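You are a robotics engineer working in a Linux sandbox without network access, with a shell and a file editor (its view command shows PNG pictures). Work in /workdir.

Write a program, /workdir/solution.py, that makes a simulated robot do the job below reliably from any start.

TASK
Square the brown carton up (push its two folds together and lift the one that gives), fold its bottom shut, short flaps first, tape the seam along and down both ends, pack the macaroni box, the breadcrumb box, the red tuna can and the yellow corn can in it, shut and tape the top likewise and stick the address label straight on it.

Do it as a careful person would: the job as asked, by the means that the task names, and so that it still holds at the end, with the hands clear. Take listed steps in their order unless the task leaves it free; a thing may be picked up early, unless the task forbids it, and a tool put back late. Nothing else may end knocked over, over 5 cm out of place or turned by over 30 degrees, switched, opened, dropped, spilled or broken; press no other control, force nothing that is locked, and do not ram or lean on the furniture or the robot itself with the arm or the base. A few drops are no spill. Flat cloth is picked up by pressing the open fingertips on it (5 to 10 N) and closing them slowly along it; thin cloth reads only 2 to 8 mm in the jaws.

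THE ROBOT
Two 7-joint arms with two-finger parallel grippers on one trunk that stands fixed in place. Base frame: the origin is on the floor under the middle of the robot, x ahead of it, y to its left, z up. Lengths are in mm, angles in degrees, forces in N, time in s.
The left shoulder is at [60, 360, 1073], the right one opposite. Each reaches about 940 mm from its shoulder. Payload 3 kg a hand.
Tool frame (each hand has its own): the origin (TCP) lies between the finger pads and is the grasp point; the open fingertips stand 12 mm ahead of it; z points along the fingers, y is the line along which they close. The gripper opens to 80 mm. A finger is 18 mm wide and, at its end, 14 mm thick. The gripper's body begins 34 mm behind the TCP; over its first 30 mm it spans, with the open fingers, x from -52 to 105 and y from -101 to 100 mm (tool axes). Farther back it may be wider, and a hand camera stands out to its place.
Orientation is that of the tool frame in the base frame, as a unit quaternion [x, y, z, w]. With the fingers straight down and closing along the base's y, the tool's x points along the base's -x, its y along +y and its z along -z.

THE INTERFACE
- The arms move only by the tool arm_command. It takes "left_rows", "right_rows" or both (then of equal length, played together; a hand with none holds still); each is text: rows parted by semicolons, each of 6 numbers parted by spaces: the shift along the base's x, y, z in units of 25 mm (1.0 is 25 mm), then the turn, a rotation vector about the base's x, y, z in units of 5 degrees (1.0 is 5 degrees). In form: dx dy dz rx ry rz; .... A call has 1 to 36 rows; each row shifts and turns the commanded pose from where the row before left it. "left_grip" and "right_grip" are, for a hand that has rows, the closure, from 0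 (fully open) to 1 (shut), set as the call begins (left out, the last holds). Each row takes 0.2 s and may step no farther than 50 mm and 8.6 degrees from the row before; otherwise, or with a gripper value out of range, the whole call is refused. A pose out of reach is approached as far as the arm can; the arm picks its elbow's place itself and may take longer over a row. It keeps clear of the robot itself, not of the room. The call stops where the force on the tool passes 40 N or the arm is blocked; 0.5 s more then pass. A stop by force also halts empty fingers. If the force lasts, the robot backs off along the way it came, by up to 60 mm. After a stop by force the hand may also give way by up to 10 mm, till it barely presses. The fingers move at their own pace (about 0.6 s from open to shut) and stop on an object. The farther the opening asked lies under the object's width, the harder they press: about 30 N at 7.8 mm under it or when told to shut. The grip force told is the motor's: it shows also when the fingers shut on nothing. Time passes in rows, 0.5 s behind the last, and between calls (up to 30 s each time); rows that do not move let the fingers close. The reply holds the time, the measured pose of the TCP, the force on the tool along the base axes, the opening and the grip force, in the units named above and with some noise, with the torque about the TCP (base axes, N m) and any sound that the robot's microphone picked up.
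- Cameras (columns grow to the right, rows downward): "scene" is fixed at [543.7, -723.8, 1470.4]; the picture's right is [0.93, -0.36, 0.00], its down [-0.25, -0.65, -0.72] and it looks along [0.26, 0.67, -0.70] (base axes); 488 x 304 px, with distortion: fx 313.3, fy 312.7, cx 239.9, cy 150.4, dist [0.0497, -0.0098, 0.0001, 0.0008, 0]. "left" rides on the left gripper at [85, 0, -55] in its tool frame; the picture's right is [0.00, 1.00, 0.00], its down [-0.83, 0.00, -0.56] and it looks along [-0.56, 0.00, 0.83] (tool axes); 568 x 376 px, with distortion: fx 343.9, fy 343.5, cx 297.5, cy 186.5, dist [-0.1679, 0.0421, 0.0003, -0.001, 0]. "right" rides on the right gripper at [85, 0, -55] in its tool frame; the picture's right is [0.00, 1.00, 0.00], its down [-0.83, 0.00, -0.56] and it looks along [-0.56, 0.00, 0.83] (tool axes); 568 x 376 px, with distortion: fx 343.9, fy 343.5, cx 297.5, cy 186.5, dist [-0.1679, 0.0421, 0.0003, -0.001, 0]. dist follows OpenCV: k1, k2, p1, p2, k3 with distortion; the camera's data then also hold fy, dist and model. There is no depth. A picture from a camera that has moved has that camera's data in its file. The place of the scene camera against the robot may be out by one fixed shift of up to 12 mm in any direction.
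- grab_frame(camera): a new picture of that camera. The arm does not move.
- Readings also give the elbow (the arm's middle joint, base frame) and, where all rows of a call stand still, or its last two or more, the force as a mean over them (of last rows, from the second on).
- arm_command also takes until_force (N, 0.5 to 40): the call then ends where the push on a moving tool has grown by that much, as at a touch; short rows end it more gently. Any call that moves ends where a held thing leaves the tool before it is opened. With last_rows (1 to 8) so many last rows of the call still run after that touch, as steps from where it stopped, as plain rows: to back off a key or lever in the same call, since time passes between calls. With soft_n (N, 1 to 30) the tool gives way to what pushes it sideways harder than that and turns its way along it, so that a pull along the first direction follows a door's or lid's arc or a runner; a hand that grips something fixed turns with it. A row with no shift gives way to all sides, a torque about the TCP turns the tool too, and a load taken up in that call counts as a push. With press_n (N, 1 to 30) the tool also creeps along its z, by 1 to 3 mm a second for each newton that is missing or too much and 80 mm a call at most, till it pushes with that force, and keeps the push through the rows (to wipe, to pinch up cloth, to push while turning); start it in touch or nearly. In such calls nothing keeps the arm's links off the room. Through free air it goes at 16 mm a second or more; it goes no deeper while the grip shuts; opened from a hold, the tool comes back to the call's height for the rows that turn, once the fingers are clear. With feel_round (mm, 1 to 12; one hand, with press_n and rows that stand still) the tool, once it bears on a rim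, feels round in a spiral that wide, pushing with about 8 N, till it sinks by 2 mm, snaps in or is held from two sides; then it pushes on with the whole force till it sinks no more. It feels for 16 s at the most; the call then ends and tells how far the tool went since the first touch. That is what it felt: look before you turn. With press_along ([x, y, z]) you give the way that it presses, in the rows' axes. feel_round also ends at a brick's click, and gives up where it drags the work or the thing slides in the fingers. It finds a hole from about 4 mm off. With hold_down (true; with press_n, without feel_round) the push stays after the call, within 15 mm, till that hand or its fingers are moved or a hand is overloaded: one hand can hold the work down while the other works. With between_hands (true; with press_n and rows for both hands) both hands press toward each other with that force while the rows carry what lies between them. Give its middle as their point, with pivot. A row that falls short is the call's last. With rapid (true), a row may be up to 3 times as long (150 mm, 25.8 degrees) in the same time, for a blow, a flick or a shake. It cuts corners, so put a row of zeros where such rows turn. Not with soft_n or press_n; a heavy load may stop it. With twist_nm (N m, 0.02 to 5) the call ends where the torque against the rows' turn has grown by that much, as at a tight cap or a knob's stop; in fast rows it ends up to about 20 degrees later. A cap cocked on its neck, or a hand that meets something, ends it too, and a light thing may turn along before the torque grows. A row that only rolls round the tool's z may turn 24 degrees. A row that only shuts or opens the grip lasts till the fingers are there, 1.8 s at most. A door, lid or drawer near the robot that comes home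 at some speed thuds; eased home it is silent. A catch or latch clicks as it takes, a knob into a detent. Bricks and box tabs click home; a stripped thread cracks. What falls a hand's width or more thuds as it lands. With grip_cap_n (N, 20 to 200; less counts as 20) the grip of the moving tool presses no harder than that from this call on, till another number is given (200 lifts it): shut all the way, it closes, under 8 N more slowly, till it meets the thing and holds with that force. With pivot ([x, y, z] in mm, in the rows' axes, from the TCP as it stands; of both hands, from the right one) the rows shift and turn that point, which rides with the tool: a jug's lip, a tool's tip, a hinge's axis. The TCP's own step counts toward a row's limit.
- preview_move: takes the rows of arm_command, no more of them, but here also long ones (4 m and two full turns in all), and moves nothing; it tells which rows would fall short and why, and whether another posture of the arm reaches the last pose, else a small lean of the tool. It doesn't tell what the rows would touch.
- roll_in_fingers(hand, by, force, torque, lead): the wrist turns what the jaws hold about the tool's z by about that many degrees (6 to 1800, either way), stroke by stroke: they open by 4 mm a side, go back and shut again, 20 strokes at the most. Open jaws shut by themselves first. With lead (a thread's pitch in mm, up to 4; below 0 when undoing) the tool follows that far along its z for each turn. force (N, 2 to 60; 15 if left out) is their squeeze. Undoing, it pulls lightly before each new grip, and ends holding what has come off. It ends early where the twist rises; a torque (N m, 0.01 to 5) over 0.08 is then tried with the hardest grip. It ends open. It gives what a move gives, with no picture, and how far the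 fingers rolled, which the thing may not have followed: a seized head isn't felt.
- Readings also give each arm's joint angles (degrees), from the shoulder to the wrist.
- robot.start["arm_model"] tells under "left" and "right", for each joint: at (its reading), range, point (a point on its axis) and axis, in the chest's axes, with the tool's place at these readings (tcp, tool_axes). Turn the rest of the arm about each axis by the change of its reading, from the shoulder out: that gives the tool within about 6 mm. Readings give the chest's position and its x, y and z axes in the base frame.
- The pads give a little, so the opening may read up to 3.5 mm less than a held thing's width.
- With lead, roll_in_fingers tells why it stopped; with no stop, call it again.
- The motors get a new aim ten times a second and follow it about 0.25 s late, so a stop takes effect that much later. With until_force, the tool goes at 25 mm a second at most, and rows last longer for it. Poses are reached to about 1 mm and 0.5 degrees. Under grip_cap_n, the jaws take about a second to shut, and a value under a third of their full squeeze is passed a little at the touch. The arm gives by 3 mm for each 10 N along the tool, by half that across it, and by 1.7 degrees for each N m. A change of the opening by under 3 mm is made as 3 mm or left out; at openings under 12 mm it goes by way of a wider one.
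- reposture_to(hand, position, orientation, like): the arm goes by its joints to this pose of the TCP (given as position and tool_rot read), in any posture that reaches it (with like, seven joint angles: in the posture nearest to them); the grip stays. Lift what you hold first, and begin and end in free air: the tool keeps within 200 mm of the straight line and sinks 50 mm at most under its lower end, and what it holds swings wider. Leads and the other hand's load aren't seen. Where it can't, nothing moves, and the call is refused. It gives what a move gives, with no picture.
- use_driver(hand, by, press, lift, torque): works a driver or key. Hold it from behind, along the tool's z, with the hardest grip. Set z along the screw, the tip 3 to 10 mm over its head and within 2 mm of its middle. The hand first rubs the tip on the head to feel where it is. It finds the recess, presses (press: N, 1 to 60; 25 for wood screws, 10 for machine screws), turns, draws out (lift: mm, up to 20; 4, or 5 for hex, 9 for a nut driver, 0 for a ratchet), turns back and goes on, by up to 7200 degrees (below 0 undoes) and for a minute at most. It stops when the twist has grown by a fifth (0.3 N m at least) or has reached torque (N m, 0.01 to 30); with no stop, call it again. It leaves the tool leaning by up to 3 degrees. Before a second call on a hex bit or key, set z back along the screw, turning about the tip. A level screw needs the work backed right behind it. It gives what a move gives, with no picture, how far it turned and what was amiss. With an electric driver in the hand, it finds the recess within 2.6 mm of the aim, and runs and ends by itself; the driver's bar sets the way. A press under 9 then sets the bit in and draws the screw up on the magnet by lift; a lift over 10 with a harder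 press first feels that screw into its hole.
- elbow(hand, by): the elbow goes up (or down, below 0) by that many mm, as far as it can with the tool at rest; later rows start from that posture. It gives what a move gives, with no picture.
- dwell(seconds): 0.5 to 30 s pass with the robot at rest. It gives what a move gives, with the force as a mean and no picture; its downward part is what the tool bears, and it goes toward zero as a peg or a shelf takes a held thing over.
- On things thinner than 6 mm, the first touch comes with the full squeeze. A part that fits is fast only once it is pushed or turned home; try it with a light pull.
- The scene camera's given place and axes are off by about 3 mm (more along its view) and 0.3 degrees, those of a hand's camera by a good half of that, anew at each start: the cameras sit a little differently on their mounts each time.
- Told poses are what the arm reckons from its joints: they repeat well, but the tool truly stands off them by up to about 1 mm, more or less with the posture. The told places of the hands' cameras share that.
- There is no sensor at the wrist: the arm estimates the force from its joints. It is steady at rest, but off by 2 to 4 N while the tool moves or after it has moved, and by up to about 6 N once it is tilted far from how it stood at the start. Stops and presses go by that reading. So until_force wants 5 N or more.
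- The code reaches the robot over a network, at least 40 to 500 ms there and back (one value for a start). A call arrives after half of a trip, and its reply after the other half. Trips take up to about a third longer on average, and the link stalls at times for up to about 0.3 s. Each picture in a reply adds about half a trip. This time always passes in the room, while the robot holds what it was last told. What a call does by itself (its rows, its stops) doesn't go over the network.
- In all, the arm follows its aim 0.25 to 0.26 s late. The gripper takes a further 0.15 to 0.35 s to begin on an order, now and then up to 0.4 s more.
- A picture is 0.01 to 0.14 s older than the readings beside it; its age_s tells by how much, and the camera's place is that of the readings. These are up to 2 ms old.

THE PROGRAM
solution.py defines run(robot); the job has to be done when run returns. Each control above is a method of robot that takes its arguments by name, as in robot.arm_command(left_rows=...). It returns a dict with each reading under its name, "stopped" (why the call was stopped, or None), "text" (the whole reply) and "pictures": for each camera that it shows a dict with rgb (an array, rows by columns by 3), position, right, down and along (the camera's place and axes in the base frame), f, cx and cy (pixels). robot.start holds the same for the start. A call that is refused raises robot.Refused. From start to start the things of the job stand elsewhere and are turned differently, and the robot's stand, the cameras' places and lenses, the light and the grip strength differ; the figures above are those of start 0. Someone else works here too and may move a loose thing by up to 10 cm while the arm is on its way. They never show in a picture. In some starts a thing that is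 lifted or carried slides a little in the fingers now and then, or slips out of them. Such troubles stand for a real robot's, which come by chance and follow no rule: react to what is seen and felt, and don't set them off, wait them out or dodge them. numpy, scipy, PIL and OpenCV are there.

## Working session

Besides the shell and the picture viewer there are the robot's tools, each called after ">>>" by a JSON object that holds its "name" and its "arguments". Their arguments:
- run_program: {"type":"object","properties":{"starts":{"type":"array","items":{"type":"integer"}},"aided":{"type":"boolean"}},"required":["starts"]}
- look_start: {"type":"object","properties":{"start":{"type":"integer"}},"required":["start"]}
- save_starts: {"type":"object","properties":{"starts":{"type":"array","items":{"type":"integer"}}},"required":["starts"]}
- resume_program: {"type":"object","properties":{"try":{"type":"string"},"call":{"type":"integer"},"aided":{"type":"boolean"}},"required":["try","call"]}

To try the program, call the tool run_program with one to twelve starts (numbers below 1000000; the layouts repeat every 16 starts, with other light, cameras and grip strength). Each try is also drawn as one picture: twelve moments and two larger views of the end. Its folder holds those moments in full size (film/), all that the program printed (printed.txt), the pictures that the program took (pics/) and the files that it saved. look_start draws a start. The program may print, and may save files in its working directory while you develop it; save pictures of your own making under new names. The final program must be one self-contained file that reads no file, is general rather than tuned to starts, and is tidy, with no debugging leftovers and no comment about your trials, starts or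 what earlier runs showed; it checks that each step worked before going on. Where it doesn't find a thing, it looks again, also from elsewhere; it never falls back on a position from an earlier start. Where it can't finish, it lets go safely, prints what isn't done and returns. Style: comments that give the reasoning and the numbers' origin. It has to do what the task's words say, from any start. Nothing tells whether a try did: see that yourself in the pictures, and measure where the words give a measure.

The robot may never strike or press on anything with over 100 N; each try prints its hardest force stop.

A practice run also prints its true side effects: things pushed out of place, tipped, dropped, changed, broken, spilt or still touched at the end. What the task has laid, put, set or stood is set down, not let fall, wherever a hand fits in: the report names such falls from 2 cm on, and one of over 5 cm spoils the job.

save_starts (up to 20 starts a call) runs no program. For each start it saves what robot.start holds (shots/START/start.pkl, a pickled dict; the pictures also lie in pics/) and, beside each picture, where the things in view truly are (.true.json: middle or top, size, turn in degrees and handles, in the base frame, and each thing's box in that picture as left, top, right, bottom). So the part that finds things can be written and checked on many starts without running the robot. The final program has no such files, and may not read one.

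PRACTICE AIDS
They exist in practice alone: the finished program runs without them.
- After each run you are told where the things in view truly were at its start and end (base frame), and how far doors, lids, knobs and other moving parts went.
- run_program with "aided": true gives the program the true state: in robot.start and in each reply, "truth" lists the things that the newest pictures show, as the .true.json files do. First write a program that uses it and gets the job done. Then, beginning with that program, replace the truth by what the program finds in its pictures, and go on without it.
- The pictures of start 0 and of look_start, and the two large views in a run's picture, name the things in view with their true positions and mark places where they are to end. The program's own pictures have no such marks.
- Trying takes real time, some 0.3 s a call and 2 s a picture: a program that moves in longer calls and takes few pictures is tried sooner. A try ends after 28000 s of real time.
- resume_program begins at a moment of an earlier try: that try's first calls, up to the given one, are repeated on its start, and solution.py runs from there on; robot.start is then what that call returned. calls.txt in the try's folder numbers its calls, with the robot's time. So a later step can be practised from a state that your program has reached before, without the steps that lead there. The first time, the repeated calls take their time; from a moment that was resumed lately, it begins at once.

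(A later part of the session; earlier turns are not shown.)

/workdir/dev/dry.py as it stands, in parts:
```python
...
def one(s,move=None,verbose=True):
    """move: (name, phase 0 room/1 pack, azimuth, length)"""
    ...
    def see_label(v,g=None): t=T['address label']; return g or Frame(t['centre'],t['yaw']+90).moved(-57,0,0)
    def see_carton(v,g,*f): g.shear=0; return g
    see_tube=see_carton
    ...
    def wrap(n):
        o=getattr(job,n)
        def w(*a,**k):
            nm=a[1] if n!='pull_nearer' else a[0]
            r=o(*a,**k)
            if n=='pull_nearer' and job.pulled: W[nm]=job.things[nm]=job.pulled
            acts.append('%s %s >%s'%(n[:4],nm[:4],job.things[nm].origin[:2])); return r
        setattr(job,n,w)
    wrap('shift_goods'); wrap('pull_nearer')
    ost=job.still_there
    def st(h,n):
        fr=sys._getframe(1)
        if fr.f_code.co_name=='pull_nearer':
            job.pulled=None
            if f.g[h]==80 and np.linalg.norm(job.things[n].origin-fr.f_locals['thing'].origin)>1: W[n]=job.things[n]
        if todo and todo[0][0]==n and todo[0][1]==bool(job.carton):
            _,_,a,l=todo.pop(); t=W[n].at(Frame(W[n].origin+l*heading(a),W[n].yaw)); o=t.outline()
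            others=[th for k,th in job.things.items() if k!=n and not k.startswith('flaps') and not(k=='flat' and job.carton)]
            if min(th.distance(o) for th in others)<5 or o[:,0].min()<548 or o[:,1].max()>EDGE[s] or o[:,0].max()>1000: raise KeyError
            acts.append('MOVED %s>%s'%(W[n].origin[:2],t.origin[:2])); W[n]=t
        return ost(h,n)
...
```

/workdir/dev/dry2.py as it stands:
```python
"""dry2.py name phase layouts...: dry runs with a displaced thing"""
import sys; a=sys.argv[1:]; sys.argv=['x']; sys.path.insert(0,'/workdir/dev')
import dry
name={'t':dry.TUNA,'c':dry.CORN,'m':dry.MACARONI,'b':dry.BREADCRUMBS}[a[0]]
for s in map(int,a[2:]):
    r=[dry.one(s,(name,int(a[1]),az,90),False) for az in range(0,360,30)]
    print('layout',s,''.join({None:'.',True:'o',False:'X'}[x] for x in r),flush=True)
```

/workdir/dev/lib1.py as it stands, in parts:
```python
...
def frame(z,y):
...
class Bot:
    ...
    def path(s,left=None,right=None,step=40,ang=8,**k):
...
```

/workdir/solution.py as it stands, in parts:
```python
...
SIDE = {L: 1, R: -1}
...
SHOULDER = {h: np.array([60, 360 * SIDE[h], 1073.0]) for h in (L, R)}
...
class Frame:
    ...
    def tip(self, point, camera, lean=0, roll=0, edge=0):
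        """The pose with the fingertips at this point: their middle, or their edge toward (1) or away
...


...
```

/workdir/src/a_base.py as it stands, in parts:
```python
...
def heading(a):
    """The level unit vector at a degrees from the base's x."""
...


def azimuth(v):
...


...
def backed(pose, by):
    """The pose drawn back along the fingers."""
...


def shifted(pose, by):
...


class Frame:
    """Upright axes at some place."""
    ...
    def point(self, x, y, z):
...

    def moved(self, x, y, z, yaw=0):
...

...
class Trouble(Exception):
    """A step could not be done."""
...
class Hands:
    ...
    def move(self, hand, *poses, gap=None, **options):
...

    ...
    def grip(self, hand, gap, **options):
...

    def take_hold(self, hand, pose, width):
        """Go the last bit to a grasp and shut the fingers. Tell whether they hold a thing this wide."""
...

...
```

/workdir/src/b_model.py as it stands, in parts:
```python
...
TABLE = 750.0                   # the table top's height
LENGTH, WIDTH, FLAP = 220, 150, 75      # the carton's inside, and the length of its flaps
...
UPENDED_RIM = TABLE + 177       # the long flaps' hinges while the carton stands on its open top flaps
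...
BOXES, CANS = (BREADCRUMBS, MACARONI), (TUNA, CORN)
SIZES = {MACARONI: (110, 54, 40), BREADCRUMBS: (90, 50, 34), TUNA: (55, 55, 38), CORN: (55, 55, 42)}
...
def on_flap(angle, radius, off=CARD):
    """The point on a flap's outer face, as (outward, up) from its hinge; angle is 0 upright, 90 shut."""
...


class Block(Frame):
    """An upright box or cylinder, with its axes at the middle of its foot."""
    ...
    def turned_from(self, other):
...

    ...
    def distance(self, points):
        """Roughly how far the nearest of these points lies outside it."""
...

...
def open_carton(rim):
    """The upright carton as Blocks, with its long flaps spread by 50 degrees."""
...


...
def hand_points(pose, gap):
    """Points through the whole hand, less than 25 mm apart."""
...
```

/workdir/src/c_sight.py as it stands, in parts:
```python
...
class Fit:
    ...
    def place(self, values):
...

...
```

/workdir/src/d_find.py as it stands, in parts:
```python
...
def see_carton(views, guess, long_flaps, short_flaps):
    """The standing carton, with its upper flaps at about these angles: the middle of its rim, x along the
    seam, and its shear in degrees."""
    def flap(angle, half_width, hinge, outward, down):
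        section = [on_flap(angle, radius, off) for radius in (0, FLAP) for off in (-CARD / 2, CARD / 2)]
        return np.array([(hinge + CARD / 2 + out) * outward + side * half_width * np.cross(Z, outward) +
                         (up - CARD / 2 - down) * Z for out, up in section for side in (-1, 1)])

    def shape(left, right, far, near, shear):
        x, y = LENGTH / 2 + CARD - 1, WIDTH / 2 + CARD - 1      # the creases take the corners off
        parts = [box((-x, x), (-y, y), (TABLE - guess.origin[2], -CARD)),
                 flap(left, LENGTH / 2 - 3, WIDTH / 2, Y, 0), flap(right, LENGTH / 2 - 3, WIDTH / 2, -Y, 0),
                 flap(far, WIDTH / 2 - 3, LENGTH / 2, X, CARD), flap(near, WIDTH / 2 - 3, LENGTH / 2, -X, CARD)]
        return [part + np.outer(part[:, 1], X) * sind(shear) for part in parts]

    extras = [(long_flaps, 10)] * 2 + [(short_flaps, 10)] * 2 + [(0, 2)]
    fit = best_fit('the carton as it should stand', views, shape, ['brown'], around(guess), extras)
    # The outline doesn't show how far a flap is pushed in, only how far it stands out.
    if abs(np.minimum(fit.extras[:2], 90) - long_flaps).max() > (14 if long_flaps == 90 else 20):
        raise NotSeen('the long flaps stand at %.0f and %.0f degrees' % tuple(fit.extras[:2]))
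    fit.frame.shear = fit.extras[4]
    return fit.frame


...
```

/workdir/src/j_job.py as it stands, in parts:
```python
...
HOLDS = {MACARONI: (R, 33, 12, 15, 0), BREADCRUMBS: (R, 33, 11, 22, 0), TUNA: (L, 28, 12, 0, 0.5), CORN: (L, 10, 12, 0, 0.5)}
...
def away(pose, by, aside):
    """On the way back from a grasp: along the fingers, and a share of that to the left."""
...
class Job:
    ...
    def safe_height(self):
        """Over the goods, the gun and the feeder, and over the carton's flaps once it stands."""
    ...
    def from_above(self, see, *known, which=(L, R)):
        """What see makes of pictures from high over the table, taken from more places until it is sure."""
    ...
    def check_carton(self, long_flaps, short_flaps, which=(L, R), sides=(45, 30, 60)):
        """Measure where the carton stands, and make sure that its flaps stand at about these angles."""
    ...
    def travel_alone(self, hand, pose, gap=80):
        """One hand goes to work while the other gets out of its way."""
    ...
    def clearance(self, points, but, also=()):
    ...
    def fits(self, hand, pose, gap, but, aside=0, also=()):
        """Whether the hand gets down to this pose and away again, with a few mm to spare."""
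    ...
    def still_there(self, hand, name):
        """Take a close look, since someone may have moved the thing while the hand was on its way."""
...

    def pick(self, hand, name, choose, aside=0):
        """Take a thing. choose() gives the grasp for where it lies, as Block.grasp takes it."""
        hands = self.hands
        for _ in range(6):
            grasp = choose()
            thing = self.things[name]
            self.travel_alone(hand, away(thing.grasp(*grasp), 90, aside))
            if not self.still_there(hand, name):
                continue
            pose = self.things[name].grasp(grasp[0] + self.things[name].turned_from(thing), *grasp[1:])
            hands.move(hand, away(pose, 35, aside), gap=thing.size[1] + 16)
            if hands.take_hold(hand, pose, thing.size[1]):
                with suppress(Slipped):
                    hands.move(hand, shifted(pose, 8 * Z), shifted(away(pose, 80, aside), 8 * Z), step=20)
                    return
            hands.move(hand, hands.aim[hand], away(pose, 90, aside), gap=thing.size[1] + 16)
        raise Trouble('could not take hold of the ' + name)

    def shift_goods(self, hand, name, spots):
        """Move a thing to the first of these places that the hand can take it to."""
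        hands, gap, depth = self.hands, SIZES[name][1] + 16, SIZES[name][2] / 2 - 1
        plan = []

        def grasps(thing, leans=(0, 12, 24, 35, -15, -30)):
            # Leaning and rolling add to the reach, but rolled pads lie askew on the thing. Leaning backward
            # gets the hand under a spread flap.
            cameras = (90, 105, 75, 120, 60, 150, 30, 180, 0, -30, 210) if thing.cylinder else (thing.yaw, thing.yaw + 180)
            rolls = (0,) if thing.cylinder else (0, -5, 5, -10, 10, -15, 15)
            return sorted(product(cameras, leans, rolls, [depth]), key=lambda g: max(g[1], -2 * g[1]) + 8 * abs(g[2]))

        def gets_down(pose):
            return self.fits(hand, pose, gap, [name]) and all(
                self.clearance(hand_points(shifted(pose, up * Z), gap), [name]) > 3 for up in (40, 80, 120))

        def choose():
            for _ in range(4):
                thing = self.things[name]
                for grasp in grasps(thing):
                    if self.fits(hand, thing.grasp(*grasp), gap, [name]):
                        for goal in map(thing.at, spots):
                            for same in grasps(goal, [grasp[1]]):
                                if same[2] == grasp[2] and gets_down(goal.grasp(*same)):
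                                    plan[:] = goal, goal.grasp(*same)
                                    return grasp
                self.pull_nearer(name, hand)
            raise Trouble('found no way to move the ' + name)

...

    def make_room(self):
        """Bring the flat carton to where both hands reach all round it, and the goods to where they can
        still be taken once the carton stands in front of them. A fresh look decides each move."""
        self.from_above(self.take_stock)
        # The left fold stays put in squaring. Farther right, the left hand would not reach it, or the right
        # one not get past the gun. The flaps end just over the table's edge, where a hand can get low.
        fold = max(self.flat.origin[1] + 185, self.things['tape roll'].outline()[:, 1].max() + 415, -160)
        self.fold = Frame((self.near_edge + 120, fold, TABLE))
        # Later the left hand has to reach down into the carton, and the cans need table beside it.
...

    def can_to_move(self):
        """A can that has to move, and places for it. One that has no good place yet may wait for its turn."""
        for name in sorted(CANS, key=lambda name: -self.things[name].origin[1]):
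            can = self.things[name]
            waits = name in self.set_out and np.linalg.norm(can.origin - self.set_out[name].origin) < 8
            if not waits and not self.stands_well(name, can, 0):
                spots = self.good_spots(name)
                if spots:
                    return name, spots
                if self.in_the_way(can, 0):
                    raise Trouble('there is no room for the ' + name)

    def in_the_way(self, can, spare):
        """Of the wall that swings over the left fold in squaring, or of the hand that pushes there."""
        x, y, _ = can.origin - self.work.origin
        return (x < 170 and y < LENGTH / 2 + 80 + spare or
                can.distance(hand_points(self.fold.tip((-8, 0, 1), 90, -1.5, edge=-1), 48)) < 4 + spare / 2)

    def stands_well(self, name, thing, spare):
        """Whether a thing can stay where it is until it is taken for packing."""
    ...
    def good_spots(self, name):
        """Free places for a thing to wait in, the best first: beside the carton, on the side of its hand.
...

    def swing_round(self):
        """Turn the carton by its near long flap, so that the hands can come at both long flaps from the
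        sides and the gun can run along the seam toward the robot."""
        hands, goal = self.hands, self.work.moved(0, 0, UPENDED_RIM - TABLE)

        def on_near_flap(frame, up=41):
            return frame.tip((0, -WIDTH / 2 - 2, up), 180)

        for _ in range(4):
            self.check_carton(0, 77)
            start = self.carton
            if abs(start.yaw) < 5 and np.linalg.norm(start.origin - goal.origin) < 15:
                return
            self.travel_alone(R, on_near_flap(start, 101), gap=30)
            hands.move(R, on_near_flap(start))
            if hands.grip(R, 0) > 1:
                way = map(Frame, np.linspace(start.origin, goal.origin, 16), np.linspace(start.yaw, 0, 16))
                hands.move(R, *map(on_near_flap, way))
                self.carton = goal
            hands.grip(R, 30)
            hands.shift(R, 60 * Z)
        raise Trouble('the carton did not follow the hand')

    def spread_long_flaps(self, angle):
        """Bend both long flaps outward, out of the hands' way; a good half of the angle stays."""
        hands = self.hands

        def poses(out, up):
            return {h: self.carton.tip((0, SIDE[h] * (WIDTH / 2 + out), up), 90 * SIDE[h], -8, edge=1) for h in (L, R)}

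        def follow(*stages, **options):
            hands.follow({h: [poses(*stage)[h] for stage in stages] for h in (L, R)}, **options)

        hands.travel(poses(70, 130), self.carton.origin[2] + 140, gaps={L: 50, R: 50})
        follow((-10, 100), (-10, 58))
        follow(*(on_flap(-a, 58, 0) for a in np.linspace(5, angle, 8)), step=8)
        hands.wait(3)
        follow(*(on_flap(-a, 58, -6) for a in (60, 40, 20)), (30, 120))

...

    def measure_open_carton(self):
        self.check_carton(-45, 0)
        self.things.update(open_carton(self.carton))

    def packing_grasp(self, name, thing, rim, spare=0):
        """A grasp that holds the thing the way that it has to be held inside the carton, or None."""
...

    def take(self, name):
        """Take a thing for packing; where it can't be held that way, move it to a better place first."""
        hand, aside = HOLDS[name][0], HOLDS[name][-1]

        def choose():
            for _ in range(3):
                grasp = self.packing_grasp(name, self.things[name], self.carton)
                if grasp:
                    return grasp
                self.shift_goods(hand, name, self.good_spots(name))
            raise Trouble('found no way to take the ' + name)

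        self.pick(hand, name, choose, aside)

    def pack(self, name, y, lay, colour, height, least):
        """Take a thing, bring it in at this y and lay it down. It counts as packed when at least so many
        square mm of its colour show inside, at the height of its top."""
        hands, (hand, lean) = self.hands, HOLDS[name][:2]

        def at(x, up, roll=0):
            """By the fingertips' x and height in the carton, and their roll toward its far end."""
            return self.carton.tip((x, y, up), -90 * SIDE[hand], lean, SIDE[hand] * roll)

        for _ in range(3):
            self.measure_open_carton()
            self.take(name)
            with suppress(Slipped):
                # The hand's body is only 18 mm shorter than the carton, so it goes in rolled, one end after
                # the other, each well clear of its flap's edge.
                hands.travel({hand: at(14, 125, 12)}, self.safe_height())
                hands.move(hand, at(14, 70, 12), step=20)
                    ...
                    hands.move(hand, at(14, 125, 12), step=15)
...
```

```bash
cd /workdir; cp src/j_job.py /tmp/j_before.py; python3 - <<'E'
s=open('src/j_job.py').read()
a=s.index("    def pick(self, hand"); b=s.index("    def make_room")
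s=s[:a]+'''    def pick(self, hand, name, choose, aside=0):
        """Take a thing, or tell that there is no way to. choose() gives the grasp for where it lies now, as
        Block.grasp takes it."""
        hands = self.hands
        for _ in range(6):
            thing, grasp = self.things[name], choose()
            if not grasp:
                return False
            self.travel_alone(hand, away(thing.grasp(*grasp), 90, aside))
            if not self.still_there(hand, name):
                continue
            pose = self.things[name].grasp(grasp[0] + self.things[name].turned_from(thing), *grasp[1:])
            hands.move(hand, away(pose, 35, aside), gap=thing.size[1] + 16)
            if hands.take_hold(hand, pose, thing.size[1]):
                with suppress(Slipped):
                    hands.move(hand, shifted(pose, 8 * Z), shifted(away(pose, 80, aside), 8 * Z), step=20)
                    return True
            hands.move(hand, hands.aim[hand], away(pose, 90, aside), gap=thing.size[1] + 16)
        raise Trouble('could not take hold of the ' + name)

    def shift_goods(self, hand, name, spots):
        """Move a thing to the first of these places that the hand can take it to."""
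        hands, gap, depth = self.hands, SIZES[name][1] + 16, SIZES[name][2] / 2 - 1
        plan = []

        def grasps(thing, leans=(0, 12, 24, 35)):
            # Leaning and rolling add to the reach, but rolled pads lie askew on the thing.
            cameras = (90, 105, 75, 120, 60, 150, 30, 180, 0, -30, 210) if thing.cylinder else (thing.yaw, thing.yaw + 180)
            rolls = (0,) if thing.cylinder else (0, -5, 5, -10, 10, -15, 15)
            return sorted(product(cameras, leans, rolls, [depth]), key=lambda g: g[1] + 8 * abs(g[2]))

        def gets_down(pose):
            return self.fits(hand, pose, gap, [name]) and all(
                self.clearance(hand_points(shifted(pose, up * Z), gap), [name]) > 3 for up in (40, 80, 120))

        def choose():
            thing = self.things[name]
            for grasp in grasps(thing):
                if self.fits(hand, thing.grasp(*grasp), gap, [name]):
                    for goal in map(thing.at, spots):
                        for same in grasps(goal, [grasp[1]]):
                            if same[2] == grasp[2] and gets_down(goal.grasp(*same)):
                                plan[:] = goal, goal.grasp(*same)
                                return grasp

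        self.set_out.pop(name, None)
        for _ in range(5):
            if not self.pick(hand, name, choose):
                self.slide_goods(hand, name, spots)
            else:
                try:
                    hands.put(hand, plan[1], self.safe_height(), gap - 2)
                    self.things[name] = self.set_out[name] = plan[0]
                    hands.move(hand, backed(hands.aim[hand], 70), step=25)
                except Slipped:
                    self.things[name] = self.from_above(see_goods, name)
            if self.waits(name):
                return
        raise Trouble('found no way to move the ' + name)

    def waits(self, name):
        return name in self.set_out and np.linalg.norm(self.things[name].origin - self.set_out[name].origin) < 8

    def slide_goods(self, to_hand, name, spots):
        """Slide a thing that can't be gripped, with the fingertips on its top: it holds to them better than
        to the table. A can goes straight to one of the spots if it can; else the thing goes toward a shoulder
        and into the open. Leaning by 45 degrees, the hand reaches farthest."""
        hands, thing = self.hands, self.things[name]

        def on_top(hand, along, swerve, lean, by=0, up=0):
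            reach = Frame(thing.point(along, 0, 0) + by, azimuth(thing.origin - SHOULDER[hand]) + swerve)
            return reach.tip((-4, 0, thing.size[2] + up), 0, lean, edge=-1)

        def room(by):
            outline = thing.outline() + by
            return min(self.clearance(outline, [name]), outline[:, 0].min() - self.near_edge + 8,
                       self.left_edge - outline[:, 1].max() + 8)

        moves = [heading(a) * length for a in range(0, 360, 15) for length in (20, 35, 50, 65)]
        moves.sort(key=lambda by: np.linalg.norm(thing.origin + by - SHOULDER[to_hand]) - min(room(by), 25))
        straight = [spot.origin - thing.origin for spot in spots if thing.distance(spot.origin[None]) < 80]
        moves = [by for by in (straight if thing.cylinder else []) + moves if min(room(0.6 * by), room(by)) > 8]
        touches = product((to_hand, L if to_hand == R else R), (0,) if thing.cylinder else (0, -20, 20),
                          (0, -20, 20, -40, 40, -60), (45, 35, 20, 8))
        ways = ((touch, by) for touch in touches if self.fits(touch[0], on_top(*touch), 0, [name])
                for by in moves[:20] if self.fits(touch[0], on_top(*touch, by), 0, [name]))
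        touch, by = next(ways, (None, None))
        if touch is None:
            raise Trouble('the %s is out of reach' % name)
        hand = touch[0]
        self.travel_alone(hand, backed(on_top(*touch), 90))
        if self.still_there(hand, name):
            goal, thing = thing.at(Frame(thing.origin + by, thing.yaw)), self.things[name]
            by = goal.origin - thing.origin
            hands.move(hand, on_top(*touch, 0, 12), gap=0)
            # Aimed 3 mm too low, the arm presses with about 6 N.
            hands.move(hand, on_top(*touch, 0, -3), on_top(*touch, by, -3), step=6)
            self.things[name] = goal
            if thing.cylinder and any(np.allclose(spot.origin, goal.origin) for spot in spots):
                self.set_out[name] = goal
            hands.move(hand, on_top(*touch, by, 20), backed(on_top(*touch, by, 20), 70), step=25)
            hands.grip(hand, 80)
            self.still_there(hand, name)

'''+s[b:]
s=s.replace("""            can = self.things[name]
            waits = name in self.set_out and np.linalg.norm(can.origin - self.set_out[name].origin) < 8
            if not waits and not""","""            can = self.things[name]
            if not self.waits(name) and not""")
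a=s.index("    def swing_round"); b=s.index("    def spread_long_flaps")
s=s[:a]+'''    def drag_carton(self, goal, long_flaps, short_flaps):
        """Slide and turn the standing carton by its right long flap, until it is seen at the goal."""
        hands = self.hands

        def pinch(frame):
            out, up = on_flap(angle, 41, 2)
            return frame.tip((0, -WIDTH / 2 - out, up), 180, 0, angle)

        for _ in range(4):
            self.check_carton(long_flaps, short_flaps)
            start = self.carton
            if abs(start.yaw - goal.yaw) < 5 and np.linalg.norm(start.origin - goal.origin) < 15:
                return
            angle = start.right_flap if long_flaps else 0
            self.travel_alone(R, backed(pinch(start), 60), gap=30)
            hands.move(R, pinch(start))
            if hands.grip(R, 0) > 1:
                way = map(Frame, np.linspace(start.origin, goal.origin, 16), np.linspace(start.yaw, goal.yaw, 16))
                hands.move(R, *map(pinch, way))
                self.carton = goal
            hands.grip(R, 30)
            hands.move(R, backed(hands.aim[R], 60))
        raise Trouble('the carton did not follow the hand')

    def swing_round(self):
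        """The hands can then come at both long flaps from the sides, and the gun can run along the seam
        toward the robot."""
        self.drag_carton(self.work.moved(0, 0, UPENDED_RIM - TABLE), 0, 77)

'''+s[b:]
a=s.index("    def take(self, name)"); b=s.index("    def pack(self")
s=s[:a]+'''    def take(self, name):
        """Take a thing for packing. Where it can't be held that way it is moved to a better place first,
        and if it has got close to the carton, the carton makes way for that."""
        hand, aside = HOLDS[name][0], HOLDS[name][-1]
        for _ in range(3):
            if self.pick(hand, name, lambda: self.packing_grasp(name, self.things[name], self.carton), aside):
                return
            home, spots = self.carton, self.good_spots(name)
            if 0 < SIDE[hand] * (self.things[name].origin[1] - home.origin[1]) < 200:
                aside_places = (home.moved(0, -SIDE[hand] * by, 0) for by in (120, 90, 60, 30))
                self.place_open_carton(next((place for place in aside_places if self.clearance(
                    open_carton(place)['carton'].outline(), open_carton(place)) > 10), home))
            self.shift_goods(hand, name, spots)
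            self.place_open_carton(home)
        raise Trouble('found no way to take the ' + name)

'''+s[b:]
s=s.replace('''    def measure_open_carton(self):
        self.check_carton(-45, 0)
        self.things.update(open_carton(self.carton))
''','''    def place_open_carton(self, goal):
        """Bring the open carton to the goal, unless it is seen there already."""
        self.drag_carton(goal, -45, 0)
        self.things.update(open_carton(self.carton))
''')
s=s.replace("            self.measure_open_carton()\n","            self.place_open_carton(self.carton)\n").replace("        self.measure_open_carton()\n","        self.check_carton(-45, 0)\n")
open('src/j_job.py','w').write(s)
d=open('src/d_find.py').read()
d=d.replace("    fit.frame.shear = fit.extras[4]\n","    fit.frame.right_flap = fit.extras[1]\n").replace("seam, and its shear in degrees.\"\"\"","seam, and the right long flap's angle.\"\"\"")
open('src/d_find.py','w').write(d)
d=open('dev/dry.py').read()
d=d.replace("pull_nearer","slide_goods").replace("g.shear=0; return g","g.shear=0; g.right_flap=-47; return g").replace("nm=a[1] if n!='slide_goods' else a[0]","nm=a[1]")
d=d.replace("            if n=='slide_goods' and job.pulled: W[nm]=job.things[nm]=job.pulled\n","").replace("            job.pulled=None\n","").replace("acts.append('%s %s >%s'%(n[:4]","acts.append('%s %s >%s'%({'shift_goods':'shif','slide_goods':'pull'}[n]")
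d=d.replace("    ost=job.still_there","""    odr=job.drag_carton
    def dr(g,*a):
        if np.linalg.norm(g.origin-job.carton.origin)>20: acts.append('drag %s'%(g.origin-job.carton.origin)[:2])
        odr(g,*a)
    job.drag_carton=dr
    ost=job.still_there""")
open('dev/dry.py','w').write(d)
E
grep -n "shear" src/*.py | cut -c1-120; python3 dev/dry.py 8 | cut -c1-400;  (timeout 560 python3 dev/dry2.py t 1 0 1 2 3 4 5 6 7 > /tmp/d0.txt 2>&1 & timeout 560 python3 dev/dry2.py t 1 8 9 10 11 12 13 14 15 > /tmp/d1.txt 2>&1; wait); cat /tmp/d0.txt /tmp/d1.txt | sed 's/t[12].*MOVED/MOVED/' | cut -c1-220
```

```text
src/d_find.py:116:    """The squared carton on its side: the middle of its top, and its shear in degrees short of square
src/d_find.py:117:    def shape(shear):
src/d_find.py:121:        return [part - np.outer(part[:, 2] + WIDTH / 2 + CARD, Y) * sind(shear) for part in parts]
src/d_find.py:124:    fit.frame.shear = fit.extras[0]
src/d_find.py:136:    def shape(left, right, far, near, shear):
src/d_find.py:141:        return [part + np.outer(part[:, 1], X) * sind(shear) for part in parts]
src/j_job.py:408:        if abs(self.carton.shear) > 10:
src/j_job.py:409:            raise Trouble('it stands %.0f degrees out of square' % self.carton.shear)
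layout 8  t859 354 73 cpu6 work [668. -46.] shif tuna >[631. 218.]; pull corn >[885. 144.]; pull corn >[841. 128.]; shif corn >[841. 128.]; slide [-33.   2.] y-4 ; shif brea >[ 828. -191.]; pull maca >[ 865. -101.]; pull maca >[875. -84.]; shif maca >[ 828. -191.]
     make_room/pick:194 left near feeder 3 [649. 137. 782.]
     make_room/pick:196 left near feeder 3 [649. 137. 790.]
     make_room/slide_goods:277 left near feeder 1 [852. 132. 803.]
     upend/quarter_turn:438 left near feeder 1 [690.  97. 899.]
     pack_tuna/pick:193 IK left -8 [614. 245. 818.] q[ 160.  -31. -152.  138.   -4.  -11. -205.]
     pack_tuna/pick:194 IK left -26 [628. 220. 787.] q[ 160.  -38. -152.  133.   -6.  -12. -205.]
     pack_tuna/pick:196 IK left -24 [628. 220. 795.] q[ 160.  -37. -151.  134.   -6.  -11. -205.]
layout 0 .o...ooooo..
layout 1 ........oooo
layout 2 o.......oooo
layout 3 ........ooo.
layout 4 ........o.oo
layout 5 ........oo..
layout 6 ...o.oooo.o.
layout 7 ............
layout 8 ........ooo.
layout 9 ..oo...ooooo
layout 10 ........ooo.
layout 11 o..o.....ooo
layout 12 ..........o.
layout 13 oooo....o.oo
layout 14 ..oo.....oo.
layout 15 ........ooo.
```

```bash
cd /workdir; cat > /tmp/t.py <<'E'
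import sys; a=sys.argv[1:]; sys.argv=['x']; sys.path.insert(0,'/workdir/dev')
import dry
print(dry.one(7,(dry.TUNA,1,248,70),True)); print(dry.one(7,None,True))
E
python3 /tmp/t.py | cut -c1-400;  (timeout 500 python3 dev/dry2.py t 0 0 1 2 3 4 5 6 7 > /tmp/d0.txt 2>&1 & timeout 500 python3 dev/dry2.py t 0 8 9 10 11 12 13 14 15 > /tmp/d1.txt 2>&1; wait); cat /tmp/d0.txt /tmp/d1.txt | sed 's/t[0-9].*MOVED/MOVED/' | cut -c1-220
```

```text
None
layout 7  t2 3 2 cpu0 work [ 668. -175.] FAILED make room for the carton: there is no room for the tuna can
False
layout 0 ............
layout 1 oo.......ooo
layout 2 ............
layout 3 ............
layout 4 ......ooo...
layout 5 ...oo..oooo.
layout 6 ............
layout 7 ............
layout 8 ...oo.......
layout 9 ..oo..oo...o
layout 10 ..oooo......
layout 11 ............
layout 12 ooo.o...o...
layout 13 ............
layout 14 ............
layout 15 .....ooo..o.
```

```bash
cd /workdir; python3 - <<'E'
s=open('src/j_job.py').read()
a=s.index("    def can_to_move"); b=s.index("    def in_the_way")
s=s[:a]+'''    def can_to_move(self):
        """A can that has to move, and places for it. One that has no good place yet may wait for its turn,
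        unless it is in the way; then the other one has to give up its place."""
        cans = sorted(CANS, key=lambda name: -self.things[name].origin[1])
        strays = [name for name in cans if not (self.waits(name) or self.stands_well(name, self.things[name], 0))]
        urgent = any(self.in_the_way(self.things[name], 0) for name in strays)
        for name in strays + [name for name in cans if urgent and name not in strays]:
            spots = self.good_spots(name)
            if spots:
                return name, spots
        if urgent:
            raise Trouble('there is no room for the cans')

'''+s[b:]
open('src/j_job.py','w').write(s)
E
(python3 dev/dry.py 0 1 2 3 4 5 6 7 > /tmp/d0.txt 2>&1 & python3 dev/dry.py 8 9 10 11 12 13 14 15 > /tmp/d1.txt 2>&1; wait); cat /tmp/d0.txt /tmp/d1.txt | sed 's/cpu.*\] //1' | grep -v "near.* [34] \[" | cut -c1-200; (python3 dev/dry2.py t 1 7 & python3 dev/dry2.py t 0 7; wait)
```

```text
layout 0  t811 327 65 y-2 ; pull brea >[ 854. -339.]; shif brea >[ 828. -275.]; shif maca >[ 828. -275.]
layout 1  t831 340 68 y0 ; pull brea >[ 846. -394.]; shif brea >[ 828. -320.]; shif maca >[ 828. -320.]
layout 2  t773 306 60 y16 {'maca': 1}; shif brea >[ 828. -283.]; shif maca >[ 828. -283.]
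layout 3  t813 329 66 y0 ; pull brea >[ 865. -211.]; pull brea >[ 831. -220.]; shif brea >[ 828. -168.]; pull maca >[860. -19.]; shif maca >[ 828. -168.]
     make_room/slide_goods:277 left near macaroni box -3 [858. -12. 802.]
layout 4  t822 333 66 y0 ; shif brea >[ 828. -349.]; shif maca >[ 828. -349.]
layout 5  t828 335 67 y0 ; pull brea >[ 874. -292.]; shif brea >[ 828. -320.]; pull maca >[ 873. -156.]; shif maca >[ 828. -320.]
     make_room/slide_goods:277 right near macaroni box -2 [ 871. -153.  802.]
layout 6  t800 316 62 y17 ; shif brea >[ 828. -273.]; pull maca >[ 863. -148.]; shif maca >[ 828. -273.]
     make_room/shift_goods:232 right near breadcrumb box 1 [ 829. -276.  779.]
layout 7  t839 341 68 y-2 {'tape': 0}; shif brea >[ 828. -320.]; pull maca >[ 861. -189.]; shif maca >[ 828. -320.]
layout 8  t859 354 73 y-4 ; shif brea >[ 828. -191.]; pull maca >[ 865. -101.]; pull maca >[875. -84.]; shif maca >[ 828. -191.]
     make_room/slide_goods:277 left near feeder 1 [852. 132. 803.]
     upend/quarter_turn:440 left near feeder 1 [690.  97. 899.]
     pack_tuna/pick:193 IK left -8 [614. 245. 818.] q[ 160.  -31. -152.  138.   -4.  -11. -205.]
     pack_tuna/pick:194 IK left -26 [628. 220. 787.] q[ 160.  -38. -152.  133.   -6.  -12. -205.]
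     pack_tuna/pick:196 IK left -24 [628. 220. 795.] q[ 160.  -37. -151.  134.   -6.  -11. -205.]
layout 9  t809 326 65 y0 {'brea': 2}; shif brea >[ 828. -320.]; pull maca >[ 852. -188.]; shif maca >[ 828. -320.]
     make_room/shift_goods:232 right near breadcrumb box -7 [ 829. -321.  780.]
     square_up/square_up:389 left near corn can 2 [660. -52. 763.]
layout 10  t835 341 68 y0 ; shif brea >[ 828. -318.]; pull maca >[ 855. -117.]; shif maca >[ 828. -318.]
     make_room/shift_goods:232 left near tuna can 0 [706.  83. 782.]
layout 11  t784 313 62 y0 ; shif brea >[ 828. -268.]; pull maca >[ 871. -144.]; shif maca >[ 828. -268.]
layout 12  t827 335 67 y19 {'brea': 3}; pull brea >[ 864. -364.]; shif brea >[ 828. -320.]; pull maca >[ 864. -192.]; shif maca >[ 828. -320.]
layout 13  t824 335 67 y-5 {'tape': 0}; pull brea >[ 848. -275.]; shif brea >[ 828. -289.]; pull maca >[ 854. -114.]; shif maca >[ 828. -289.]
layout 14  t812 327 65 y0 ; shif brea >[ 828. -320.]; pull maca >[ 835. -194.]; shif maca >[ 828. -320.]
     make_room/shift_goods:232 right near breadcrumb box 2 [ 829. -323.  779.]
layout 15  t834 335 67 y-15 ; pull brea >[ 849. -284.]; shif brea >[ 828. -320.]; pull maca >[ 849. -145.]; shif maca >[ 828. -320.]
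layout 7 ooooo......o
layout 7 ........ooo.
```

```bash
cd /workdir; cat dev/p.py; dev/b p.py
```

```text
def run(robot): play(robot)
```

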